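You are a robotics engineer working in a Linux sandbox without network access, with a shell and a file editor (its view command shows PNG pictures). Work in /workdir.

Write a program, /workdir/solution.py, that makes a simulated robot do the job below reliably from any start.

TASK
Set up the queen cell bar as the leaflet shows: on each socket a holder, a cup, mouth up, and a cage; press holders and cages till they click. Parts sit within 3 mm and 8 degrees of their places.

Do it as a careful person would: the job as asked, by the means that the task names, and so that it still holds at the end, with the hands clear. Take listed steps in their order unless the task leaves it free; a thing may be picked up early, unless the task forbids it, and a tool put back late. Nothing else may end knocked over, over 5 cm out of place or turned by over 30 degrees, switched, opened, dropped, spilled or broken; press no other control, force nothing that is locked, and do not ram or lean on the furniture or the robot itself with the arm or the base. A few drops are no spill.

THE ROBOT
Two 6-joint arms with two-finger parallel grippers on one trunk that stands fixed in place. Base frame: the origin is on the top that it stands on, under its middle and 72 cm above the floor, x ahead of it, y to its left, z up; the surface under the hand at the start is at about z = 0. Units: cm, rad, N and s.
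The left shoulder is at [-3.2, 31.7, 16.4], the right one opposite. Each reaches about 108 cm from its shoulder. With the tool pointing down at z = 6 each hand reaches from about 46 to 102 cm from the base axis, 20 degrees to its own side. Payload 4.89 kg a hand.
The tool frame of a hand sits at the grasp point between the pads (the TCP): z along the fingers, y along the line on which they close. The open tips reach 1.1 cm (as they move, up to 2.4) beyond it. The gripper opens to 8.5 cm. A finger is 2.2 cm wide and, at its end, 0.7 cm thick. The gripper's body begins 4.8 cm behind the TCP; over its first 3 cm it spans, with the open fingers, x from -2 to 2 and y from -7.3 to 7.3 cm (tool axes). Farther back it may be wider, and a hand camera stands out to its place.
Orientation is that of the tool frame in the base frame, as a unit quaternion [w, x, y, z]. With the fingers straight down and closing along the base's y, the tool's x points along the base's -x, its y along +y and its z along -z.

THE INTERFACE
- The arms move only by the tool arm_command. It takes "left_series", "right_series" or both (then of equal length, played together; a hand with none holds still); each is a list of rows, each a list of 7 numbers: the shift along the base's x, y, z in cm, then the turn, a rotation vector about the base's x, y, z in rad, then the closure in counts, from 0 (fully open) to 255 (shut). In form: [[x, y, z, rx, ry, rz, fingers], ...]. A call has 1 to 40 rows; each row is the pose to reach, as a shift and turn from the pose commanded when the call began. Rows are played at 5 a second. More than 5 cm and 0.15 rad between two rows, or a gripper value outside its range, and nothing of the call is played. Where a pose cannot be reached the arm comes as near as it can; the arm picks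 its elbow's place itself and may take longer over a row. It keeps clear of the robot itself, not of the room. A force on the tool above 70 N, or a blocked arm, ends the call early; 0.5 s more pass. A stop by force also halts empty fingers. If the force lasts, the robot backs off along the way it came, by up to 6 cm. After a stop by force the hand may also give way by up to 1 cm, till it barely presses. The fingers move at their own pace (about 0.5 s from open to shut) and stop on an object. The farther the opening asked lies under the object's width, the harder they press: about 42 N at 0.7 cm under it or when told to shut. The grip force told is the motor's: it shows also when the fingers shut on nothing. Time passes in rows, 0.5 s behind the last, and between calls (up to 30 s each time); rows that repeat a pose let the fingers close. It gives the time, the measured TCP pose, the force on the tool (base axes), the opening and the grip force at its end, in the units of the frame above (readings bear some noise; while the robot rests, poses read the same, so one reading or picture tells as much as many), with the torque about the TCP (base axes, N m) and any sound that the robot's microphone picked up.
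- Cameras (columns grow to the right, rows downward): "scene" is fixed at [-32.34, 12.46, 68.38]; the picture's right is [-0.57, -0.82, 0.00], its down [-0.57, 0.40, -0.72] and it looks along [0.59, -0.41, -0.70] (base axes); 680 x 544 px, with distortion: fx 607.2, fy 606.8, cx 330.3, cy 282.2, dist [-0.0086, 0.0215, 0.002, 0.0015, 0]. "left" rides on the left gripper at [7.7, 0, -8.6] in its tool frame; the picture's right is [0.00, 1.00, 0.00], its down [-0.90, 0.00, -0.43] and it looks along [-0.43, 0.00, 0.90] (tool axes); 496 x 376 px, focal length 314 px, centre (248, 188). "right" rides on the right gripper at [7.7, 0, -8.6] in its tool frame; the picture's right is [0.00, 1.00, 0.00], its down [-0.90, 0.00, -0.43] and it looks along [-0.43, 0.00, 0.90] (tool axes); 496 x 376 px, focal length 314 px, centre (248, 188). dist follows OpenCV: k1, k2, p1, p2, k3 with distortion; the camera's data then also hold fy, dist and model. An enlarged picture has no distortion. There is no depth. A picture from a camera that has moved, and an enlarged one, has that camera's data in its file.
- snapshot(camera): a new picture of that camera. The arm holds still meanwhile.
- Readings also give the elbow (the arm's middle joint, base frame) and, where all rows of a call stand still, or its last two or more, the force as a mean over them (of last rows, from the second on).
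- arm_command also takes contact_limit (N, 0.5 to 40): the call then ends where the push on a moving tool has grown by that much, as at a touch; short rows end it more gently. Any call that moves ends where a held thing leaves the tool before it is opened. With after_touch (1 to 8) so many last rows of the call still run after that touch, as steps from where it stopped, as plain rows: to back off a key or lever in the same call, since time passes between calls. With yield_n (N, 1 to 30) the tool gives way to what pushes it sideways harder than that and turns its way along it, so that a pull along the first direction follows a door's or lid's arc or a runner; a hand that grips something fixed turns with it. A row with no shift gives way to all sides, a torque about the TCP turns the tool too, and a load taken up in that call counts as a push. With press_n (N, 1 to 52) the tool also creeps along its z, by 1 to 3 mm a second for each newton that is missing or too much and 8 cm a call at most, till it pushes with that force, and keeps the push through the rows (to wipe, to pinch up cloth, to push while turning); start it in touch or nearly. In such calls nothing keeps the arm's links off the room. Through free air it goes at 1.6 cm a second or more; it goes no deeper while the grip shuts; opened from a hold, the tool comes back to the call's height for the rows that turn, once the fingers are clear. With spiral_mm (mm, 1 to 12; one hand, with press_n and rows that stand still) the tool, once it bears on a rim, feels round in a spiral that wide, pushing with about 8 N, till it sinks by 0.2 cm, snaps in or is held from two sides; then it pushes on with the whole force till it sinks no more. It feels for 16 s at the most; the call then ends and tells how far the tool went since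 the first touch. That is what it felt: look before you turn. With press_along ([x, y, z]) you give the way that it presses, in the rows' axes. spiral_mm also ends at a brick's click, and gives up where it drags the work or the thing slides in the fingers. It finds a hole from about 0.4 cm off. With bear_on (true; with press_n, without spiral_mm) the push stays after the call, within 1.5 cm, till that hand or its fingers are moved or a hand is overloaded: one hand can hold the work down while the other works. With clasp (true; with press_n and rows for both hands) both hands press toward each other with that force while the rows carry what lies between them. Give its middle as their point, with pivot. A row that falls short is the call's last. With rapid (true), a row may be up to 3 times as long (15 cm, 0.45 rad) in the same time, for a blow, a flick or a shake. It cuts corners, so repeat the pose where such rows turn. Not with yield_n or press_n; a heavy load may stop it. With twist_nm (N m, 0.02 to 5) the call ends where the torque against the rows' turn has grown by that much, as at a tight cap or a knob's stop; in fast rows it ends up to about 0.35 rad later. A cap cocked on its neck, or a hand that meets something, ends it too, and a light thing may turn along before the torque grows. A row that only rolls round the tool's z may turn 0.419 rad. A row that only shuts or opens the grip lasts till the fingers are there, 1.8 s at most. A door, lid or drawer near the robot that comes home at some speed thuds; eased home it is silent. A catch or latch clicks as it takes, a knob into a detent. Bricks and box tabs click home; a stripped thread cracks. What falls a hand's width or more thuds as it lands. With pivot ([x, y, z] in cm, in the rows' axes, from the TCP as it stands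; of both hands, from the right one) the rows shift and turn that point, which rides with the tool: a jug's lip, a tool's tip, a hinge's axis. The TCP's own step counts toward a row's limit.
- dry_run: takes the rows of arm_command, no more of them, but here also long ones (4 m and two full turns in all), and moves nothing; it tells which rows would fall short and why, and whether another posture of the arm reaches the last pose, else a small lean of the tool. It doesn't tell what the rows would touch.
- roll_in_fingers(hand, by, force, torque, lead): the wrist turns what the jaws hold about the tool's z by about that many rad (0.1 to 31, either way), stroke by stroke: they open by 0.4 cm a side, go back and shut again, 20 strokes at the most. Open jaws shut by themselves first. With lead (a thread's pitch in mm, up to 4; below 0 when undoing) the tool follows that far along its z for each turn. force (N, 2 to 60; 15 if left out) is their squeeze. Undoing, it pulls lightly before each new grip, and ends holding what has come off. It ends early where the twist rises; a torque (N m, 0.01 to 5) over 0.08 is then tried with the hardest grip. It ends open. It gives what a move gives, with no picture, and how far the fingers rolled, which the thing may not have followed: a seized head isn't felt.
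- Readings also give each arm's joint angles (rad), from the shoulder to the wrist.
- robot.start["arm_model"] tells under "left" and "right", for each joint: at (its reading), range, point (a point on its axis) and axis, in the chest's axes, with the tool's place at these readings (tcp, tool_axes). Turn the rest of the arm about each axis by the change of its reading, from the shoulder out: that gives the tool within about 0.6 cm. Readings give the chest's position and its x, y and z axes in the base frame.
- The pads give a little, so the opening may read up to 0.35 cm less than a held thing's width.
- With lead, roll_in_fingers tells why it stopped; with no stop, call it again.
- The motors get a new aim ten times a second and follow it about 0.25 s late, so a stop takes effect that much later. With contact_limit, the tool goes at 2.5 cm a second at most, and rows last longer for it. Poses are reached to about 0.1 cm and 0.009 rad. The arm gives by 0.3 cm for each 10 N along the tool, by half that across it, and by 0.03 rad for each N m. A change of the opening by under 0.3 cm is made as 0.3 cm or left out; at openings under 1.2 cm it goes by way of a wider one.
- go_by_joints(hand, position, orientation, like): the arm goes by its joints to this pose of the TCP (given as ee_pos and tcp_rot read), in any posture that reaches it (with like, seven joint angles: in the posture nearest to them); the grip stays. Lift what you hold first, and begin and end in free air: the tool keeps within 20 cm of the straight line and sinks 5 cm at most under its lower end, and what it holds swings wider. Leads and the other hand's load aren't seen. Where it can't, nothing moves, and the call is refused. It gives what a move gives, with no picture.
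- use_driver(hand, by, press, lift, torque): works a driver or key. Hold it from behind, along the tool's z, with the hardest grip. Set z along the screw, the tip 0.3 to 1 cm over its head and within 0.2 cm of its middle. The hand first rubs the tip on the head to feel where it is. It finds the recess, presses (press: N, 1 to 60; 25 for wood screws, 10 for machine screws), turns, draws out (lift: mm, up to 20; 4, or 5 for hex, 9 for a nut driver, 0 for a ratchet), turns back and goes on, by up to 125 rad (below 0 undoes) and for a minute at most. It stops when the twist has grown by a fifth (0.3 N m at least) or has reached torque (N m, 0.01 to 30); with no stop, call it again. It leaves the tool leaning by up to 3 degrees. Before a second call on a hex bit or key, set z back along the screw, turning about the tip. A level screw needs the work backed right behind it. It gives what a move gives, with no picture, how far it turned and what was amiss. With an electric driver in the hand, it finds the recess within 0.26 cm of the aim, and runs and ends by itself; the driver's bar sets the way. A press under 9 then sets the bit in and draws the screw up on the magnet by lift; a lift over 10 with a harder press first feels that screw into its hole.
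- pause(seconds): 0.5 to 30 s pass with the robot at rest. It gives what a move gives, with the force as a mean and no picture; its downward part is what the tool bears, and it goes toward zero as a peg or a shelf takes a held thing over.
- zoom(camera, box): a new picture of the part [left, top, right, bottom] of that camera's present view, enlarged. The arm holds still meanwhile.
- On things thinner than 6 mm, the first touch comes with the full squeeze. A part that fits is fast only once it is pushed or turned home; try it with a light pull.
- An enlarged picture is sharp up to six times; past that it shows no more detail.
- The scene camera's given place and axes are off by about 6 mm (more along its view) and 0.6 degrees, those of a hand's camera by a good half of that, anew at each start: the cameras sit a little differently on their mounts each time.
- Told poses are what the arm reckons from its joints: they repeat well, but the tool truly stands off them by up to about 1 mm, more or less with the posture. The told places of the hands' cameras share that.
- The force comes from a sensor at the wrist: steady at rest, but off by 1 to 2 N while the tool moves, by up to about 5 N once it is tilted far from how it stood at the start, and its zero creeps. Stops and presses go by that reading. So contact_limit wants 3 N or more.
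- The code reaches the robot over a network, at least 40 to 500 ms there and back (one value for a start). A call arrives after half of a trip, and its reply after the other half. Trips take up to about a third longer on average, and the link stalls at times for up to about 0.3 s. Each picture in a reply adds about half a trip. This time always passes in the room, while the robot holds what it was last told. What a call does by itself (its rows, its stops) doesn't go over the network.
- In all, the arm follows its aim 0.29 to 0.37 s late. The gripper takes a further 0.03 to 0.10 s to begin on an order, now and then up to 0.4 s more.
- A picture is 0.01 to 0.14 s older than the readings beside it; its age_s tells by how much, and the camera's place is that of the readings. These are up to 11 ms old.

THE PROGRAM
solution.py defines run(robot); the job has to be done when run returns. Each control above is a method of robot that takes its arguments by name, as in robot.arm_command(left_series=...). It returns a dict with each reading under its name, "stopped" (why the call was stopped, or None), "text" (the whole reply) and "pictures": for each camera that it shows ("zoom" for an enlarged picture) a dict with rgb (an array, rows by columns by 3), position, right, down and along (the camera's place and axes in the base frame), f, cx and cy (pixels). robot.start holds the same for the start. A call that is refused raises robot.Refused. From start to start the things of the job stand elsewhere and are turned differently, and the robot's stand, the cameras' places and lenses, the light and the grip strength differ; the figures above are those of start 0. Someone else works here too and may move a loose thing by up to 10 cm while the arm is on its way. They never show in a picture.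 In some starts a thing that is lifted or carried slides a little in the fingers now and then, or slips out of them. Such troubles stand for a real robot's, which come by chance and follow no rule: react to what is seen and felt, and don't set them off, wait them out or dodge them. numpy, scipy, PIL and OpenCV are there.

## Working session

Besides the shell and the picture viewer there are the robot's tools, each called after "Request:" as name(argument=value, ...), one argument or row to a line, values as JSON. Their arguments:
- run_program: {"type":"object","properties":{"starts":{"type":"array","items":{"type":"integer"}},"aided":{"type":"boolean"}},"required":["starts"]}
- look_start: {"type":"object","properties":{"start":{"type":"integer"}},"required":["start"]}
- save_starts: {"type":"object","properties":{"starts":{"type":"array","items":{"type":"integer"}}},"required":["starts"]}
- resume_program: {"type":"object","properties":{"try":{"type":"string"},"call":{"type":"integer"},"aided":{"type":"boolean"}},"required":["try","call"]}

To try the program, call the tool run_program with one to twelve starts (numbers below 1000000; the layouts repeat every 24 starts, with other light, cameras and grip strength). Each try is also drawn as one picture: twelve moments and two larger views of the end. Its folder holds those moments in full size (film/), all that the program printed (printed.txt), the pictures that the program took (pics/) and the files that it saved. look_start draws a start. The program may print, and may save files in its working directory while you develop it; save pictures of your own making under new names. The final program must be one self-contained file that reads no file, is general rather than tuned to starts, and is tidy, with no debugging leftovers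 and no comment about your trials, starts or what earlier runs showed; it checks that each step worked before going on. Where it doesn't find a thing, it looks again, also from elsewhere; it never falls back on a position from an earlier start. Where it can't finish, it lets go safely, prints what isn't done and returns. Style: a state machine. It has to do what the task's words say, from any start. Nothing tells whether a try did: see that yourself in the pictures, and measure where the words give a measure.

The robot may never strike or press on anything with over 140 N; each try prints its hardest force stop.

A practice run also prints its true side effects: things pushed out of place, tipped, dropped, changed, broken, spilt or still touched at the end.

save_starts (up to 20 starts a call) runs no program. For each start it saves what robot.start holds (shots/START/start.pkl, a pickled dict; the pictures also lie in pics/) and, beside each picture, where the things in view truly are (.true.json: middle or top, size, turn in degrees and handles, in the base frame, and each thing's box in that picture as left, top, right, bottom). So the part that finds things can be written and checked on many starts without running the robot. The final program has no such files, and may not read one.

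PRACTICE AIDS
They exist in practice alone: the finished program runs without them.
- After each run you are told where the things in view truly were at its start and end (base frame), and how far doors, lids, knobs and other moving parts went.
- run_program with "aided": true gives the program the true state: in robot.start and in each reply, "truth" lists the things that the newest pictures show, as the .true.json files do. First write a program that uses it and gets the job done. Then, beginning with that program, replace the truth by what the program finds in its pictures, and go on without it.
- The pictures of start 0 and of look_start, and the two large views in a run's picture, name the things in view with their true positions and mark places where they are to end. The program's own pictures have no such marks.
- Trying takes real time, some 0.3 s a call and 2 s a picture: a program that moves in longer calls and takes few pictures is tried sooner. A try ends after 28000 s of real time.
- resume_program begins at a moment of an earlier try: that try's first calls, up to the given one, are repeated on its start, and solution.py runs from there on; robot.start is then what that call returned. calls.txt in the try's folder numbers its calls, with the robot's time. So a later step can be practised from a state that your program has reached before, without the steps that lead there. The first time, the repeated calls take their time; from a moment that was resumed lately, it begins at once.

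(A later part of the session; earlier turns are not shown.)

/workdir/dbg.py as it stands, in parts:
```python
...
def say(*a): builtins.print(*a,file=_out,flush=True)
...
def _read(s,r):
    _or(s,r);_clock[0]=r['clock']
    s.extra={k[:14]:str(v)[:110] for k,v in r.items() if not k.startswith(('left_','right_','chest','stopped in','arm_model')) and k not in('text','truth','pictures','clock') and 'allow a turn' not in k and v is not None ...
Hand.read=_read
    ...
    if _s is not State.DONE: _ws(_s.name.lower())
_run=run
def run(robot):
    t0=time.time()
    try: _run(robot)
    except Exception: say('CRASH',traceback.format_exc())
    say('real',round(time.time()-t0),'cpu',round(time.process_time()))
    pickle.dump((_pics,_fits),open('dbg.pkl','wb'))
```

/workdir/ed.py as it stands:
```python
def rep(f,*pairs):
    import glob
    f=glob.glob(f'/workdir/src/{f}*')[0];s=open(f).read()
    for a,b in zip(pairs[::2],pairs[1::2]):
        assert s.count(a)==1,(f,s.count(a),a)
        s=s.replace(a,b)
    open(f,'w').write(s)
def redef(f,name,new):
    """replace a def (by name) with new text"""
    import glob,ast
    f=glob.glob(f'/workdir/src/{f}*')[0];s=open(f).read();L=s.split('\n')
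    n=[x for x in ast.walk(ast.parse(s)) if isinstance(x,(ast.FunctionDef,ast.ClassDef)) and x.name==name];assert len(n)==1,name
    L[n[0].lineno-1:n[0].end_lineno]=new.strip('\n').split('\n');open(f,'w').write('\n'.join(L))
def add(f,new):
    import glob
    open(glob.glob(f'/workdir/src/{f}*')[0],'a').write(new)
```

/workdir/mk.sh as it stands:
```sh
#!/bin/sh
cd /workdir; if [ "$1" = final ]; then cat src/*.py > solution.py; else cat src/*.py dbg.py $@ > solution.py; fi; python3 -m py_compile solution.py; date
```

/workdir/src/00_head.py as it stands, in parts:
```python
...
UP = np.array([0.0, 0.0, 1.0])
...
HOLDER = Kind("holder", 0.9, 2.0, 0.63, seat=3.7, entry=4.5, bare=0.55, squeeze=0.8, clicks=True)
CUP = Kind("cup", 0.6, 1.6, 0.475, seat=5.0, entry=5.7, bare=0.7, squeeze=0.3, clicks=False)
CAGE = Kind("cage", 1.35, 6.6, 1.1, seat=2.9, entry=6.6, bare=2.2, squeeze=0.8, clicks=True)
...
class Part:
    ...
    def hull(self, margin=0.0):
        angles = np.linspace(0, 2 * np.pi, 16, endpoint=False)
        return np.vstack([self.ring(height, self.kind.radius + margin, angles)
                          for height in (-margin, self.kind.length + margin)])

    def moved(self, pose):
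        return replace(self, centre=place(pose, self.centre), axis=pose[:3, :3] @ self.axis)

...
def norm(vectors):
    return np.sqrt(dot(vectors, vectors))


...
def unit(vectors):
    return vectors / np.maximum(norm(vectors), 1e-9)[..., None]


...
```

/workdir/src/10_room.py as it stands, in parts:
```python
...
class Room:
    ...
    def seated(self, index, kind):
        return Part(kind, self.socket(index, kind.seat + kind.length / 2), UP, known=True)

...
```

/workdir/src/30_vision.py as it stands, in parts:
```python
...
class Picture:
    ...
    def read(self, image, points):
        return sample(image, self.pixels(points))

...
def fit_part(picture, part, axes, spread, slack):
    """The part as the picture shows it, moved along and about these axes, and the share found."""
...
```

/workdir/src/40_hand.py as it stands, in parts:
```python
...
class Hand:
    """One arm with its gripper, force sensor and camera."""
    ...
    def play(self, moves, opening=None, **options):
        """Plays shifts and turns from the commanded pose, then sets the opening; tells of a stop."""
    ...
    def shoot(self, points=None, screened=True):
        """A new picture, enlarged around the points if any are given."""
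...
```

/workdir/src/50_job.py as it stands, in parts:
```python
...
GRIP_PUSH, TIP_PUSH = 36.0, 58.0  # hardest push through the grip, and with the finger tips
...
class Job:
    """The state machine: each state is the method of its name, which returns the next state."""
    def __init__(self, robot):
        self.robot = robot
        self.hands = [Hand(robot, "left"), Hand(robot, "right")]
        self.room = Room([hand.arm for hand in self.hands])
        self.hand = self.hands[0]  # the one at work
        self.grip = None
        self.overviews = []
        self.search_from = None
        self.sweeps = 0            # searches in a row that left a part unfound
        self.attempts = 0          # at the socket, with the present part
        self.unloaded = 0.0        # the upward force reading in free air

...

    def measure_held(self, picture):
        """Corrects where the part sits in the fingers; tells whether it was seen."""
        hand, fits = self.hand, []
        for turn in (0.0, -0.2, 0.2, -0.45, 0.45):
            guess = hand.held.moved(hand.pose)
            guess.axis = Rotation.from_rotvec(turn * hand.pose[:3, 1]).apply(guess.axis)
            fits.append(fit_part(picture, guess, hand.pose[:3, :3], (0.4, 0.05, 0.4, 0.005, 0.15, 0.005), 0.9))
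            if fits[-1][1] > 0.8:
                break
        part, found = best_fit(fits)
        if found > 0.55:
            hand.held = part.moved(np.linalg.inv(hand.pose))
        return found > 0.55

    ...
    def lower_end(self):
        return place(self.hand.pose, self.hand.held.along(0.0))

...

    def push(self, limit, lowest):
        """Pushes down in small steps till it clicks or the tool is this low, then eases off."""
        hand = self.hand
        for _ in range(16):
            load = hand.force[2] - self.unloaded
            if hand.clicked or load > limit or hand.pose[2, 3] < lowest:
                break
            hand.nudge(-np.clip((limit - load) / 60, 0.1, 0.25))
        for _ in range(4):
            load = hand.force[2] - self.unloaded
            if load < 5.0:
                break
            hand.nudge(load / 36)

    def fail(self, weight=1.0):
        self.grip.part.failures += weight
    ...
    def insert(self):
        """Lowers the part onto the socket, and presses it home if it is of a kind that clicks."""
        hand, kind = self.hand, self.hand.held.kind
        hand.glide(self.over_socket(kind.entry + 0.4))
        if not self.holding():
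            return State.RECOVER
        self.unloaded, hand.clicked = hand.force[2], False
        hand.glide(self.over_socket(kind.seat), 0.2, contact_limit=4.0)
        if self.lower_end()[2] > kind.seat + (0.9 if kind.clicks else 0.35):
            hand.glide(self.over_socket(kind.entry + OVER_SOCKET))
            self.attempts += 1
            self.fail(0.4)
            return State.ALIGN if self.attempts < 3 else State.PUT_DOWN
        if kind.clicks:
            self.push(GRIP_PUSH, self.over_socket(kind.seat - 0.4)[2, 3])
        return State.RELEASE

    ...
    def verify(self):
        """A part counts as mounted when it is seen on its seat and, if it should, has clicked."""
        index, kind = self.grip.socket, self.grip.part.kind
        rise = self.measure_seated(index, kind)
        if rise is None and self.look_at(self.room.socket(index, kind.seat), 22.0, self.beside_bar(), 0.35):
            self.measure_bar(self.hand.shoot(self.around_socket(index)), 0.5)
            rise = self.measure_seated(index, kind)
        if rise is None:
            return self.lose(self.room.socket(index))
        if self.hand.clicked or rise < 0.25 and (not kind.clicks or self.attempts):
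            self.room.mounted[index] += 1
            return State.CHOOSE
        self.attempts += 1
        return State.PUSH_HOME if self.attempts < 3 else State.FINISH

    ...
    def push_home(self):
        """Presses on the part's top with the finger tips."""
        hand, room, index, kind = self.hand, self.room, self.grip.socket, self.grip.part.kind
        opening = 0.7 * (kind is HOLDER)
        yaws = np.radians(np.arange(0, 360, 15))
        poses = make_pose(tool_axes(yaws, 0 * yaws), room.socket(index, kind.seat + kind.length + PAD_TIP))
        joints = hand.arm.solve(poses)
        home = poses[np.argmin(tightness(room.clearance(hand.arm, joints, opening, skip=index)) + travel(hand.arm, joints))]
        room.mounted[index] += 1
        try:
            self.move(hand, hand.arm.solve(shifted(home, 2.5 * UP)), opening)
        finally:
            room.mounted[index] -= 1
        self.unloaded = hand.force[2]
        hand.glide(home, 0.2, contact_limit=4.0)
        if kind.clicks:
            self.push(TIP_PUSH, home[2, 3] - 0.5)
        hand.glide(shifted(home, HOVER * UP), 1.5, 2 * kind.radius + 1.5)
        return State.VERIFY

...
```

View /workdir/v/a.png

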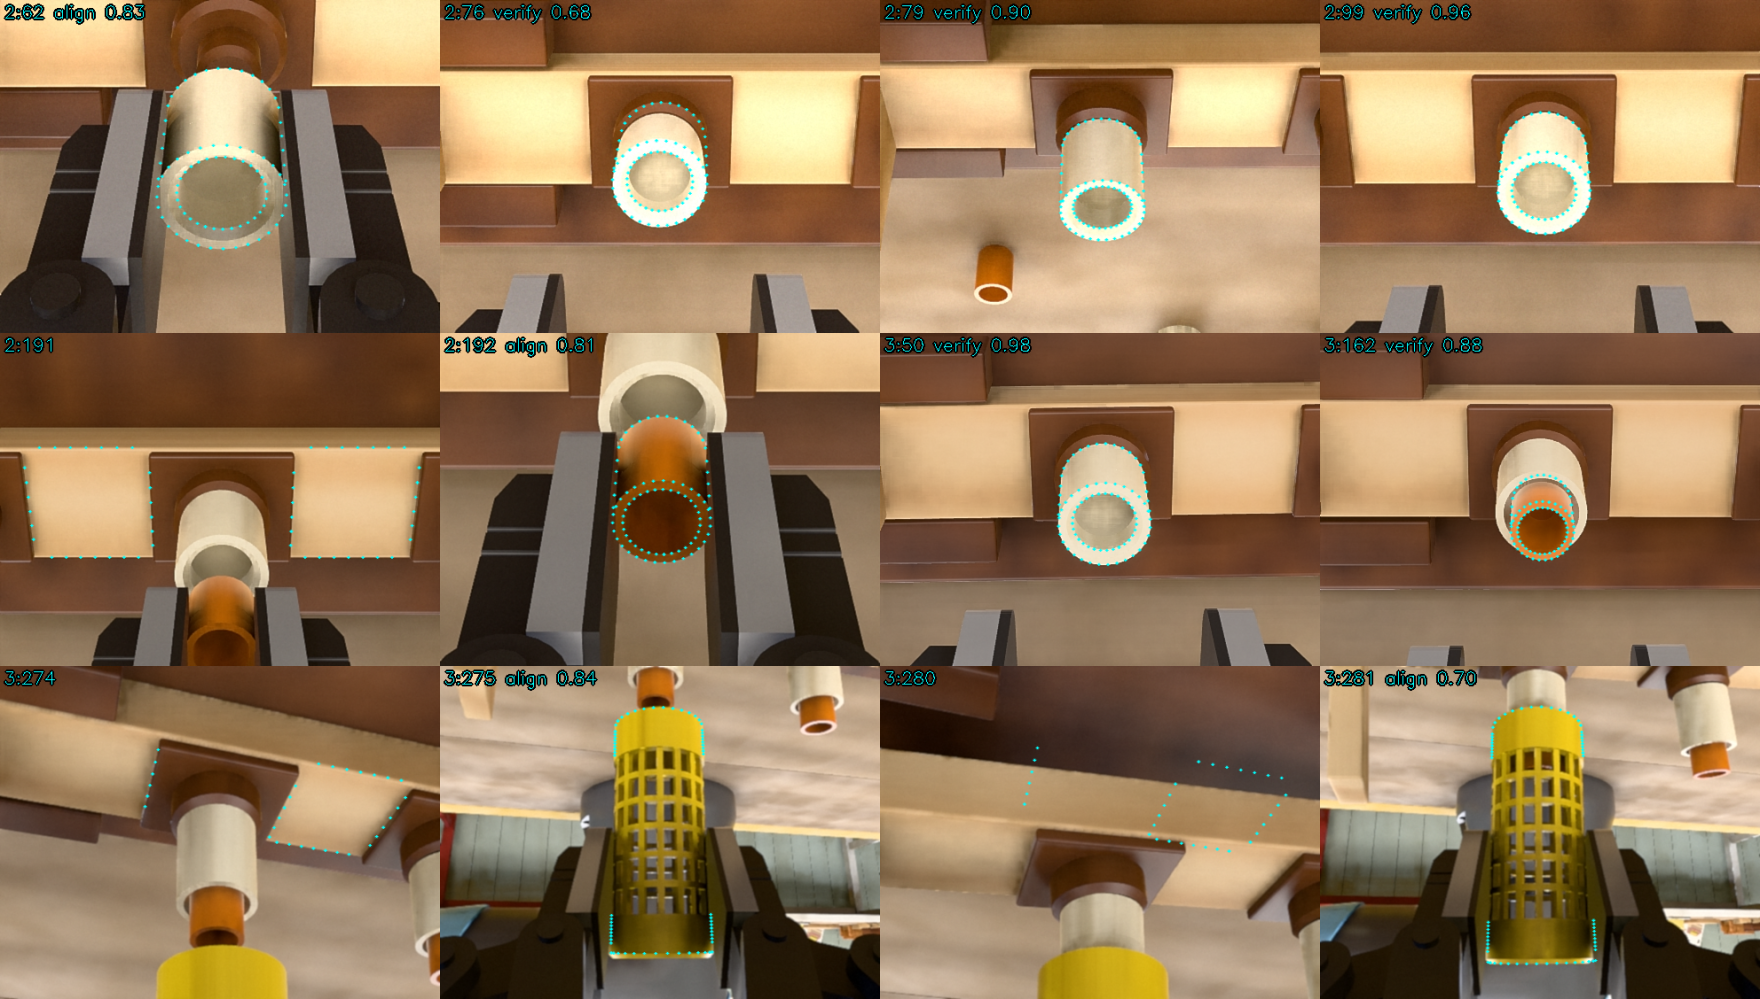

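```bash
cd /workdir; awk '/^INSERT t=330/,/^APPROACH t=346/' runs/010_start3/out.txt | cut -c1-150;  awk '/^INSERT t=369/,/^APPROACH t=390/' runs/010_start3/out.txt | cut -c1-150; sed -n 275,280p runs/010_start3/calls.txt | cut -c1-300; python3 view.py 3 496 010_start3 283 284 290
```

```text
INSERT t=330 #229 [2, 2, 2, 2] loose 3 
    #230 r n1 at[ 30.43 -23.29  12.34] err[-0.09 -0.02  0.05] F[ 1.5 -1.8  1.5] w2.69 low[ 29.33 -24.44   7.05] 
    #231 r n21 at[ 30.52 -23.31   8.72] err[-0.   -0.04  0.53] F[ 1.2 -1.1  2.4] w2.69 low[ 29.39 -24.46   3.43] {'stopped': 'stopped in row 21 (right
    #232 r n1 at[ 30.57 -23.27   8.69] err[0.05 0.04 0.22] F[-0.2 -2.9  9. ] w2.69 low[ 29.39 -24.46   3.42] 
    #233 r n1 at[ 30.56 -23.27   8.62] err[-0.01  0.    0.18] F[-0.3 -2.3 16.8] w2.69 low[ 29.37 -24.47   3.35] 
    #234 r n1 at[ 30.59 -23.24   8.6 ] err[0.03 0.03 0.23] F[-0.5 -2.2 23.7] w2.69 low[ 29.38 -24.47   3.35] 
    #235 r n1 at[ 30.66 -23.22   8.21] err[ 0.07  0.02 -0.16] F[ 1.8 -1.2 20.3] w2.69 low[ 29.48 -24.4    2.94] 
    #236 r n1 at[ 30.62 -23.25   8.17] err[-0.04 -0.03  0.21] F[-0.8 -2.  27.4] w2.69 low[ 29.44 -24.43   2.9 ] {'heard': 'snap'}
    #237 r n1 at[ 30.58 -23.27   8.2 ] err[-0.04 -0.02 -0.69] F[ 1.  -2.   3.2] w2.69 low[ 29.42 -24.43   2.92] 
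RELEASE t=343 #237 [2, 2, 2, 2] loose 3 
    #238 r n1 at[ 30.58 -23.27   8.19] err[ 0.    0.   -0.01] F[ 1.8 -1.1  1.6] w3.67  
    #239 r n5 at[ 30.58 -23.26  14.25] err[0.   0.01 0.06] F[ 2.1 -1.6  0.6] w3.67  
VERIFY t=346 #239 [2, 2, 2, 2] loose 3 
    p240 fit_part cage [ 29.39 -24.44   6.23] [0.01 0.   1.  ] found 0.81 d[ 0.   -0.02  0.03] 0.4deg
CHOOSE t=346 #240 [2, 2, 3, 2] loose 3 
APPROACH t=346 #240 [2, 2, 3, 2] loose 3 right cage[ 20.89 -34.92   1.35] [0.22 0.98 0.  ] tilt 33 cost 2.4 sock 3 fails 0.5
INSERT t=369 #251 [2, 2, 3, 2] loose 2 
    #252 r n1 at[ 34.81 -27.52  12.14] err[-0.03 -0.01  0.02] F[ 1.6 -1.2  1.2] w2.69 low[ 33.62 -28.69   7.02] 
    #253 r n21 at[ 34.83 -27.51   8.57] err[-0.01 -0.    0.55] F[ 1.5 -2.1  0.9] w2.69 low[ 33.63 -28.67   3.45] {'stopped': 'stopped in row 21 (right
    #254 r n1 at[ 34.83 -27.51   8.53] err[0.   0.   0.21] F[ 0.8 -2.1  7.3] w2.69 low[ 33.61 -28.7    3.42] 
    #255 r n1 at[ 34.83 -27.5    8.45] err[0.   0.01 0.17] F[ 0.2 -2.7 14.6] w2.69 low[ 33.58 -28.71   3.36] 
    #256 r n1 at[ 34.8  -27.54   8.11] err[-0.03 -0.04 -0.09] F[ 0.1 -2.9 11.9] w2.69 low[ 33.59 -28.72   3.  ] 
    #257 r n1 at[ 34.82 -27.52   8.08] err[0.02 0.02 0.22] F[-0.4 -3.1 20.7] w2.69 low[ 33.58 -28.73   2.98] 
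    #258 r n1 at[ 34.86 -27.5    8.04] err[0.04 0.02 0.21] F[-1.  -2.6 28.4] w2.69 low[ 33.6  -28.72   2.95] 
    #259 r n1 at[ 34.79 -27.56   7.96] err[-0.07 -0.06  0.07] F[-3.1 -5.1 33.9] w2.69 low[ 33.53 -28.78   2.87] {'heard': 'snap'}
    #260 r n1 at[ 34.74 -27.6    8.01] err[-0.05 -0.04 -0.86] F[-0.4 -3.6 -0.7] w2.69 low[ 33.53 -28.78   2.9 ] 
RELEASE t=384 #260 [2, 2, 3, 2] loose 2 
    #261 r n1 at[ 34.81 -27.52   8.1 ] err[0.07 0.08 0.09] F[ 1.3 -1.7  1.1] w3.67  
    #262 r n5 at[ 34.84 -27.52  14.07] err[ 0.03  0.   -0.03] F[ 1.8 -1.8  0.4] w3.67  
VERIFY t=387 #262 [2, 2, 3, 2] loose 2 
    p263 fit_part cage [ 33.64 -28.67   5.82] [-0. -0.  1.] found 0.50 d[-0.01 -0.   -0.38] 0.2deg
    #264 r n6 at[ 38.02 -24.42  13.83] err[0.05 0.07 0.08] F[ 1.1 -1.2  0.7] w8.52  
    p265 bar True [ 27.34 -22.24] -45.29
    p266 fit_part cage [ 33.66 -28.65   6.19] [0.02 0.01 1.  ] found 1.00 d[-0.01 -0.01 -0.01] 1.2deg
CHOOSE t=390 #266 [2, 2, 3, 3] loose 2 
APPROACH t=390 #266 [2, 2, 3, 3] loose 2 right cage[ 37.2  -42.01   1.35] [ 1. -0.  0.] tilt 45 cost 1.7 sock 0 fails 1.0
275 409.5 s zoom
276 410.9 s arm_command
277 413.7 s arm_command
278 415.0 s arm_command
279 416.6 s arm_command
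280 416.6 s zoom
```

View /workdir/v/a.png

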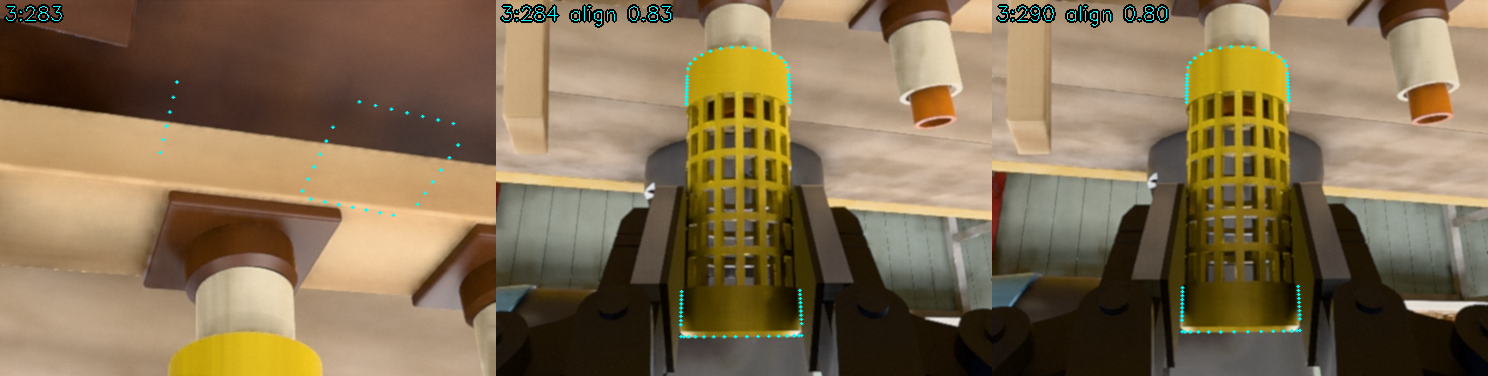

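```bash
cd /workdir; python3 - <<'E'
from ed import *
redef('50','measure_held','''
    def measure_held(self, picture):
        """Corrects where the part sits in the fingers; tells whether it was seen."""
        hand = self.hand
        guess = hand.held.moved(hand.pose)
        across = unit(np.cross(hand.pose[:3, 1], guess.centre - picture.eye))
        axes = np.column_stack([across, hand.pose[:3, 1], np.cross(across, hand.pose[:3, 1])])
        part, found = fit_part(picture, guess, axes, (0.4, 0.05, 0, 0, 0.003, 0), 0.7)
        if found > 0.4:
            hand.held = part.moved(np.linalg.inv(hand.pose))
        return found > 0.4
''')
redef('40','nudge','''
    def nudge(self, shift):
        """Shifts the commanded pose, whatever the tool bears on."""
        return self.play([np.r_[shift, 0, 0, 0]])
''')
redef('50','push','''
    def push(self, limit, lowest):
        """Pushes down in small steps, giving way sideways, till it clicks; then eases off."""
        hand, clicked = self.hand, self.hand.clicked
        for _ in range(24):
            load = hand.force - self.unloaded
            if hand.clicked != clicked or load[2] > limit or hand.pose[2, 3] < lowest:
                break
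            hand.nudge(np.r_[0.008 * load[:2], -np.clip((limit - load[2]) / 45, 0.1, 0.3 if hand.held else 0.5)])
        for _ in range(4):
            load = hand.force - self.unloaded
            if load[2] < 5.0:
                break
            hand.nudge(load[2] / 33 * UP)
''')
rep('50','self.unloaded, hand.clicked = hand.force[2], False','self.unloaded, hand.clicked = hand.force, False','self.unloaded = hand.force[2]','self.unloaded = hand.force',
'# the upward force reading in free air','# the force reading in free air',
'if self.lower_end()[2] > kind.seat + (0.9 if kind.clicks else 0.35):','if self.lower_end()[2] > {HOLDER: 4.7, CUP: 5.45, CAGE: 5.5}[kind]:',
'self.push(GRIP_PUSH, self','self.push(9.0 if kind is HOLDER and self.grip.socket % 2 else GRIP_PUSH, self',
'''        if self.hand.clicked or rise < 0.25 and''','''        if self.hand.clicked and (self.attempts or kind is CAGE) or rise < 0.25 and''')
s=open('dbg.py').read()
s=s.replace('''_run=run
def run(robot):
    t0=time.time()
''','''_run=run
_truth={};_TN={'holder':'cup holder','cup':'cell cup','cage':'cell cage'};CAP=520
def _true(kind,c):
    T=[t for t in _truth.get('last',[]) if t['name']==_TN[kind.name]]
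    return min(T,key=lambda t:norm(t['centre']-c)) if T else None
def _tell(tag,part):
    t=_true(part.kind,part.centre)
    if t: say(f'  TRUE {tag} {part.kind.name} d{t["centre"]-part.centre} tilt {t["tilt"]} yaw {t["yaw"]}')
    return t
_mh=Job.measure_held
def _mheld(s,p):
    g=s.hand.held.moved(s.hand.pose);t=_tell('held',g);_fits.append(('held',_state[0],p.n,[('part',g.kind.name,g.centre,g.axis,True),s.hand.pose,t],[]));return _mh(s,p)
Job.measure_held=_mheld
_ms=Job.measure_seated
def _mseat(s,i,k):
    r=_ms(s,i,k);t=_tell(f'seated{i}',s.room.seated(i,k));_fits.append(('seat',_state[0],_clock[1],[t],[]));return r
Job.measure_seated=_mseat
class _Stop(BaseException): pass
class _Robot:
    def __init__(s,r): s.r=r;s.start=r.start;s.Refused=r.Refused
    def __getattr__(s,n):
        def f(**k):
            if _clock[1]>CAP: raise _Stop()
            r=getattr(s.r,n)(**k)
            if 'truth' in r: _truth['last']=r['truth']
            return r
        return f
def run(robot):
    t0=time.time();robot=_Robot(robot)
''').replace("    except Exception: say","    except _Stop: say('CAPPED')\n    except Exception: say").replace("str(v)[:110]","(str(v)[:150] if 'as much as' not in str(v) else 'touch')")
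open('dbg.py','w').write(s)
E
cat > ex/ref.py <<'E'
_so=Hand.set_opening
_gl=Hand.glide
def _glide(s,*a,**k):
    if _state[0]=='pick' and s.held is not None:
        g=s.held.moved(s.pose);p=s.shoot(g.hull(0.8),False);t=_tell('ref',g);_fits.append(('ref','pick',p.n,[('part',g.kind.name,g.centre,g.axis,True),s.pose,t],[]))
    return _gl(s,*a,**k)
Hand.glide=_glide
E
./mk.sh ex/ref.py
```

```text
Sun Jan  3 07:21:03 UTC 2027
```

Request:
run_program(
  starts=[2,13,14,15,16,17,18,19],
  aided=true,
)

```text
start 2: the program ran to its end; ended at 714 s after 484 calls; force stops 0; side effects: none; picture: runs/011_start2/film.png
truly, at the start (base frame, cm): cell cup middle [18.9, 12.5, 0.8], turned -123.0 degrees; cell cup middle [19.6, 22.8, 0.8], turned -176.0 degrees; cell cup middle [49.1, 2.5, 0.8], turned -173.0 degrees; cell cup middle [29.4, 22.6, 0.8], turned 141.0 degrees; cup holder middle [22.2, 32.3, 1.0], turned 53.0 degrees; cell cage middle [12.7, -2.5, 1.4], turned 64.0 degrees; cup holder middle [36.2, 24.9, 1.0], turned -81.0 degrees; cell cage middle [20.4, -19.4, 1.4], turned -27.0 degrees; cup holder middle [36.8, -5.7, 1.0], turned 56.0 degrees; cell cage middle [43.8, -9.4, 1.4], turned 44.0 degrees; cup holder middle [13.3, 6.2, 1.0], turned -57.0 degrees; cell cage middle [36.0, -15.1, 1.4], turned -33.0 degrees; cell bar leaflet middle [64.5, 1.9, 13.3], turned -95.0 degrees; queen cell bar middle [28.5, 0.0, 4.2], turned -90.0 degrees
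truly, at the end (base frame, cm): cell cup middle [28.5, -3.0, 5.8], turned -127.0 degrees; cell cup middle [28.5, -9.0, 5.8], turned 141.0 degrees; cup holder middle [28.5, -3.0, 4.7], turned 53.0 degrees; cell cage middle [28.5, -9.0, 6.2], turned -180.0 degrees; cup holder middle [28.5, -9.0, 4.7], turned -123.0 degrees; cell cage middle [28.5, -3.0, 6.2], turned 174.0 degrees; cell cage middle [28.5, 3.0, 6.2], turned 180.0 degrees; cell cage middle [28.5, 9.0, 6.2], turned -180.0 degrees

start 13: the program ran to its end; ended at 691 s after 468 calls; force stops 0; side effects: none; picture: runs/011_start13/film.png
truly, at the start (base frame, cm): cell cup middle [22.4, -28.1, 0.8], turned -165.0 degrees; cell cup middle [11.4, -5.7, 0.8], turned 37.0 degrees; cell cup middle [30.2, -16.6, 0.8], turned -54.0 degrees; cell cup middle [9.8, -20.2, 0.8], turned 175.0 degrees; cup holder middle [17.9, -31.0, 1.0], turned -139.0 degrees; cell cage middle [66.4, -23.9, 1.4], turned 118.0 degrees; cup holder middle [16.5, -4.2, 1.0], turned 91.0 degrees; cell cage middle [48.8, -25.0, 1.4], turned 170.0 degrees; cup holder middle [27.3, -11.8, 1.0], turned 49.0 degrees; cell cage middle [37.0, -16.1, 1.4], turned -39.0 degrees; cup holder middle [32.9, -10.0, 1.0], turned 16.0 degrees; cell cage middle [61.4, -34.3, 1.4], turned -4.0 degrees; cell bar leaflet middle [40.5, 5.8, 13.3], turned -46.0 degrees; small straw skep middle [88.7, -31.5, 8.2], turned -45.0 degrees; queen cell bar middle [27.2, -22.3, 4.2], turned -45.0 degrees
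truly, at the end (base frame, cm): cell cup middle [20.8, -15.9, 5.8], turned -150.0 degrees; cell cup middle [33.5, -28.6, 5.9], turned -8.0 degrees; cell cup middle [25.1, -20.1, 5.8], turned -171.0 degrees; cup holder middle [25.1, -20.1, 4.7], turned -94.0 degrees; cell cage middle [66.4, -23.9, 1.4], turned 118.0 degrees; cup holder middle [29.3, -24.4, 4.7], turned 46.0 degrees; cell cage middle [10.0, -21.6, 1.3], turned 121.0 degrees; cup holder middle [20.8, -15.9, 4.7], turned 64.0 degrees; cell cage middle [29.3, -24.4, 6.2], turned 46.0 degrees; cup holder middle [33.5, -28.6, 4.8], turned -14.0 degrees; cell cage middle [20.8, -15.9, 6.2], turned 49.0 degrees

start 14: the program ran to its end; ended at 568 s after 352 calls; force stops 0; side effects: none; picture: runs/011_start14/film.png
truly, at the start (base frame, cm): cell cup middle [46.4, -29.9, 0.8], turned 100.0 degrees; cell cup middle [31.2, -4.9, 0.8], turned 84.0 degrees; cell cup middle [15.5, -36.5, 0.8], turned -137.0 degrees; cell cup middle [39.7, -19.9, 0.8], turned -54.0 degrees; cell cage middle [31.4, -13.0, 1.4], turned 144.0 degrees; cup holder middle [21.6, -26.4, 1.0], turned 157.0 degrees; cell cage middle [48.7, -35.0, 1.4], turned 68.0 degrees; cup holder middle [20.9, -4.5, 1.0], turned -53.0 degrees; cell cage middle [18.1, -33.5, 1.4], turned 131.0 degrees; cup holder middle [33.4, 0.2, 1.0], turned -80.0 degrees; cell cage middle [53.5, -45.9, 1.4], turned 15.0 degrees; cell bar leaflet middle [54.1, 1.6, 13.3], turned -43.0 degrees; queen cell bar middle [27.2, -22.3, 4.2], turned -45.0 degrees
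truly, at the end (base frame, cm): cell cup middle [29.3, -24.4, 5.8], turned 160.0 degrees; cell cup middle [25.0, -20.2, 5.8], turned 85.0 degrees; cell cup middle [15.5, -36.5, 0.8], turned -137.0 degrees; cell cup middle [20.8, -15.9, 5.8], turned -10.0 degrees; cup holder middle [33.5, -28.6, 4.7], turned -127.0 degrees; cell cage middle [29.3, -24.4, 6.2], turned 45.0 degrees; cup holder middle [20.8, -15.9, 4.7], turned 158.0 degrees; cell cage middle [20.8, -15.9, 6.2], turned 60.0 degrees; cup holder middle [25.0, -20.2, 4.7], turned -38.0 degrees; cell cage middle [18.1, -33.5, 1.4], turned 131.0 degrees; cup holder middle [29.3, -24.4, 4.7], turned -80.0 degrees; cell cage middle [25.0, -20.1, 6.2], turned 34.0 degrees

start 15: the program ran to its end; ended at 696 s after 449 calls; force stops 0; side effects: none; picture: runs/011_start15/film.png
truly, at the start (base frame, cm): cell cup middle [44.3, -4.0, 0.8], turned 38.0 degrees; cell cup middle [47.8, 12.2, 0.8], turned -144.0 degrees; cell cup middle [18.7, 6.1, 0.8], turned 28.0 degrees; cell cup middle [23.5, 20.2, 0.8], turned -27.0 degrees; cup holder middle [35.6, 24.5, 1.0], turned -120.0 degrees; cell cage middle [14.1, -13.9, 1.4], turned -36.0 degrees; cup holder middle [38.1, 15.5, 1.0], turned -141.0 degrees; cell cage middle [33.1, -33.8, 1.4], turned 88.0 degrees; cup holder middle [26.1, 15.3, 1.0], turned 122.0 degrees; cell cage middle [39.5, -12.9, 1.4], turned 110.0 degrees; cup holder middle [36.0, -6.1, 1.0], turned -29.0 degrees; cell cage middle [26.2, -29.8, 1.4], turned 15.0 degrees; cell bar leaflet middle [63.3, 6.2, 13.3], turned -85.0 degrees; small straw skep middle [65.5, -55.0, 8.2], turned -90.0 degrees; queen cell bar middle [28.5, -5.0, 4.2], turned -90.0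 degrees
truly, at the end (base frame, cm): cell cup middle [28.4, -14.0, 5.8], turned 61.0 degrees; cell cup middle [28.5, -8.0, 5.8], turned -12.0 degrees; cup holder middle [28.5, -8.0, 4.7], turned -120.0 degrees; cell cage middle [28.5, -8.0, 6.2], turned 180.0 degrees; cell cage middle [40.1, -17.1, 1.4], turned 179.0 degrees; cup holder middle [28.5, -14.0, 4.7], turned 32.0 degrees; cell cage middle [28.5, 4.0, 6.2], turned 0.0 degrees; cell cage middle [28.5, -2.0, 6.2], turned -169.0 degrees

start 16: the program ran to its end; ended at 892 s after 521 calls; force stops 0; side effects: none; picture: runs/011_start16/film.png
truly, at the start (base frame, cm): cell cup middle [39.1, 5.8, 0.8], turned 18.0 degrees; cell cup middle [32.4, -13.0, 0.8], turned -107.0 degrees; cell cup middle [11.1, 9.2, 0.8], turned -154.0 degrees; cell cup middle [16.1, 21.5, 0.8], turned 125.0 degrees; cup holder middle [29.1, 20.0, 1.0], turned -111.0 degrees; cell cage middle [16.5, -20.1, 1.4], turned -117.0 degrees; cup holder middle [14.6, 4.1, 1.0], turned -112.0 degrees; cell cage middle [42.5, -41.0, 1.4], turned -137.0 degrees; cup holder middle [14.9, -9.4, 1.0], turned 55.0 degrees; cell cage middle [36.2, -20.0, 1.4], turned -60.0 degrees; cup holder middle [34.9, -7.2, 1.0], turned -45.0 degrees; cell cage middle [43.3, -31.3, 1.4], turned -85.0 degrees; cell bar leaflet middle [61.9, -13.4, 13.3], turned -90.0 degrees; queen cell bar middle [23.5, -15.0, 4.2], turned -90.0 degrees
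truly, at the end (base frame, cm): cell cup middle [39.1, 5.8, 0.8], turned 18.0 degrees; cell cup middle [32.4, -13.0, 0.8], turned -107.0 degrees; cell cup middle [11.1, 9.2, 0.8], turned -154.0 degrees; cell cup middle [16.1, 21.5, 0.8], turned 125.0 degrees; cup holder middle [29.1, 20.0, 1.0], turned -111.0 degrees; cell cage middle [16.5, -20.1, 1.4], turned -117.0 degrees; cup holder middle [14.6, 4.1, 1.0], turned -112.0 degrees; cell cage middle [42.5, -41.0, 1.4], turned -137.0 degrees; cup holder middle [14.9, -9.4, 1.0], turned 55.0 degrees; cell cage middle [36.2, -20.0, 1.4], turned -60.0 degrees; cup holder middle [34.9, -7.2, 1.0], turned -45.0 degrees; cell cage middle [43.3, -31.3, 1.4], turned -85.0 degrees; cell bar leaflet middle [61.9, -13.4, 13.3], turned -90.0 degrees; queen cell bar middle [23.5, -15.0, 4.2], turned -90.0 degrees

start 17: the program ran to its end; ended at 553 s after 367 calls; force stops 0; side effects: none; picture: runs/011_start17/film.png
truly, at the start (base frame, cm): cell cup middle [16.8, -36.7, 0.8], turned 68.0 degrees; cell cup middle [30.2, -15.2, 0.8], turned 47.0 degrees; cell cup middle [20.3, -5.1, 0.8], turned 21.0 degrees; cup holder middle [8.4, -5.0, 1.0], turned -73.0 degrees; cell cage middle [46.8, -28.4, 1.4], turned -50.0 degrees; cup holder middle [14.7, -1.1, 1.0], turned -157.0 degrees; cell cage middle [23.2, -41.4, 1.4], turned 136.0 degrees; cup holder middle [30.0, -8.4, 1.0], turned -157.0 degrees; cell cage middle [42.0, -22.0, 1.4], turned 61.0 degrees; cup holder middle [34.2, -17.3, 1.0], turned -20.0 degrees; cell cage middle [36.6, -45.1, 1.4], turned -129.0 degrees; cell bar leaflet middle [51.7, 1.8, 13.3], turned -50.0 degrees; queen cell bar middle [27.2, -22.3, 4.2], turned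 -45.0 degrees
truly, at the end (base frame, cm): cell cup middle [33.6, -28.7, 5.8], turned 83.0 degrees; cell cup middle [25.2, -20.2, 5.8], turned -128.0 degrees; cell cup middle [20.9, -15.9, 5.8], turned 47.0 degrees; cell cup middle [29.4, -24.4, 5.8], turned 20.0 degrees; cup holder middle [33.6, -28.7, 4.7], turned -148.0 degrees; cell cage middle [29.4, -24.4, 6.2], turned 57.0 degrees; cup holder middle [29.4, -24.4, 4.7], turned -67.0 degrees; cell cage middle [25.1, -20.2, 6.2], turned 58.0 degrees; cup holder middle [20.9, -15.9, 4.7], turned 158.0 degrees; cell cage middle [33.6, -28.7, 6.2], turned 35.0 degrees; cup holder middle [25.1, -20.2, 4.7], turned 10.0 degrees; cell cage middle [20.9, -15.9, 6.2], turned 59.0 degrees

start 18: the program ran to its end; ended at 587 s after 398 calls; force stops 0; side effects: none; picture: runs/011_start18/film.png
truly, at the start (base frame, cm): cell cup middle [29.3, -18.7, 0.8], turned -6.0 degrees; cell cup middle [30.8, -0.6, 0.8], turned -152.0 degrees; cell cup middle [39.3, -9.2, 0.8], turned -83.0 degrees; cup holder middle [32.8, -5.0, 1.0], turned 38.0 degrees; cell cage middle [40.7, -15.7, 1.4], turned 106.0 degrees; cell cage middle [19.7, -37.1, 1.4], turned 146.0 degrees; cell cage middle [9.0, -26.3, 1.4], turned 28.0 degrees; cup holder middle [33.9, -15.2, 1.0], turned -166.0 degrees; cell cage middle [38.0, -24.3, 1.4], turned 70.0 degrees; small straw skep middle [60.5, -65.0, 8.2], turned -90.0 degrees; cell bar leaflet middle [56.7, -24.8, 13.3], turned -96.0 degrees
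truly, at the end (base frame, cm): cell cup middle [29.3, -18.7, 0.8], turned -6.0 degrees; cell cup middle [30.8, -0.6, 0.8], turned -152.0 degrees; cell cup middle [23.4, -6.0, 5.8], turned 151.0 degrees; cell cup middle [23.5, -12.0, 5.8], turned -172.0 degrees; cup holder middle [23.5, -12.0, 4.7], turned 38.0 degrees; cell cage middle [45.4, -19.0, 1.3], turned 16.0 degrees; cup holder middle [23.5, -6.0, 4.7], turned -26.0 degrees; cell cage middle [19.7, -37.1, 1.4], turned 146.0 degrees; cup holder middle [23.5, -24.0, 4.7], turned 162.0 degrees; cell cage middle [23.5, -12.0, 6.2], turned -180.0 degrees; cup holder middle [23.5, -18.0, 4.7], turned -166.0 degrees; cell cage middle [23.5, -6.0, 6.2], turned 0.0 degrees

start 19: the program ran to its end; ended at 431 s after 319 calls; force stops 0; side effects: none; picture: runs/011_start19/film.png
truly, at the start (base frame, cm): cell cup middle [44.1, 27.5, 0.8], turned -95.0 degrees; cell cup middle [12.9, 9.7, 0.8], turned 66.0 degrees; cell cup middle [18.7, 32.7, 0.8], turned 52.0 degrees; cell cup middle [41.3, 24.4, 0.8], turned -105.0 degrees; cup holder middle [27.3, 45.0, 1.0], turned 176.0 degrees; cell cage middle [32.9, -14.6, 1.4], turned -92.0 degrees; cup holder middle [40.8, 41.2, 1.0], turned -148.0 degrees; cell cage middle [42.3, -9.9, 1.4], turned 105.0 degrees; cup holder middle [18.3, 45.2, 1.0], turned -68.0 degrees; cell cage middle [40.0, -32.8, 1.4], turned -24.0 degrees; cup holder middle [18.0, 17.2, 1.0], turned 42.0 degrees; cell cage middle [12.2, -1.1, 1.4], turned -92.0 degrees; cell bar leaflet middle [65.1, 13.9, 13.3], turned -85.0 degrees; queen cell bar middle [28.5, 10.0, 4.2], turned -90.0 degrees; small straw skep middle [65.5, -40.0, 8.2], turned -90.0 degrees
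truly, at the end (base frame, cm): cell cup middle [28.5, 18.9, 5.8], turned 175.0 degrees; cell cup middle [18.7, 32.7, 0.8], turned 52.0 degrees; cell cup middle [28.5, 12.9, 5.8], turned -120.0 degrees; cell cage middle [28.5, 7.0, 6.2], turned -166.0 degrees; cup holder middle [28.5, 13.0, 4.7], turned 167.0 degrees; cell cage middle [28.5, 13.0, 6.2], turned 180.0 degrees; cup holder middle [18.3, 45.2, 1.0], turned -68.0 degrees; cell cage middle [40.0, -32.8, 1.4], turned -24.0 degrees; cup holder middle [28.5, 19.0, 4.7], turned 43.0 degrees; cell cage middle [28.5, 19.0, 6.2], turned 15.0 degrees
```

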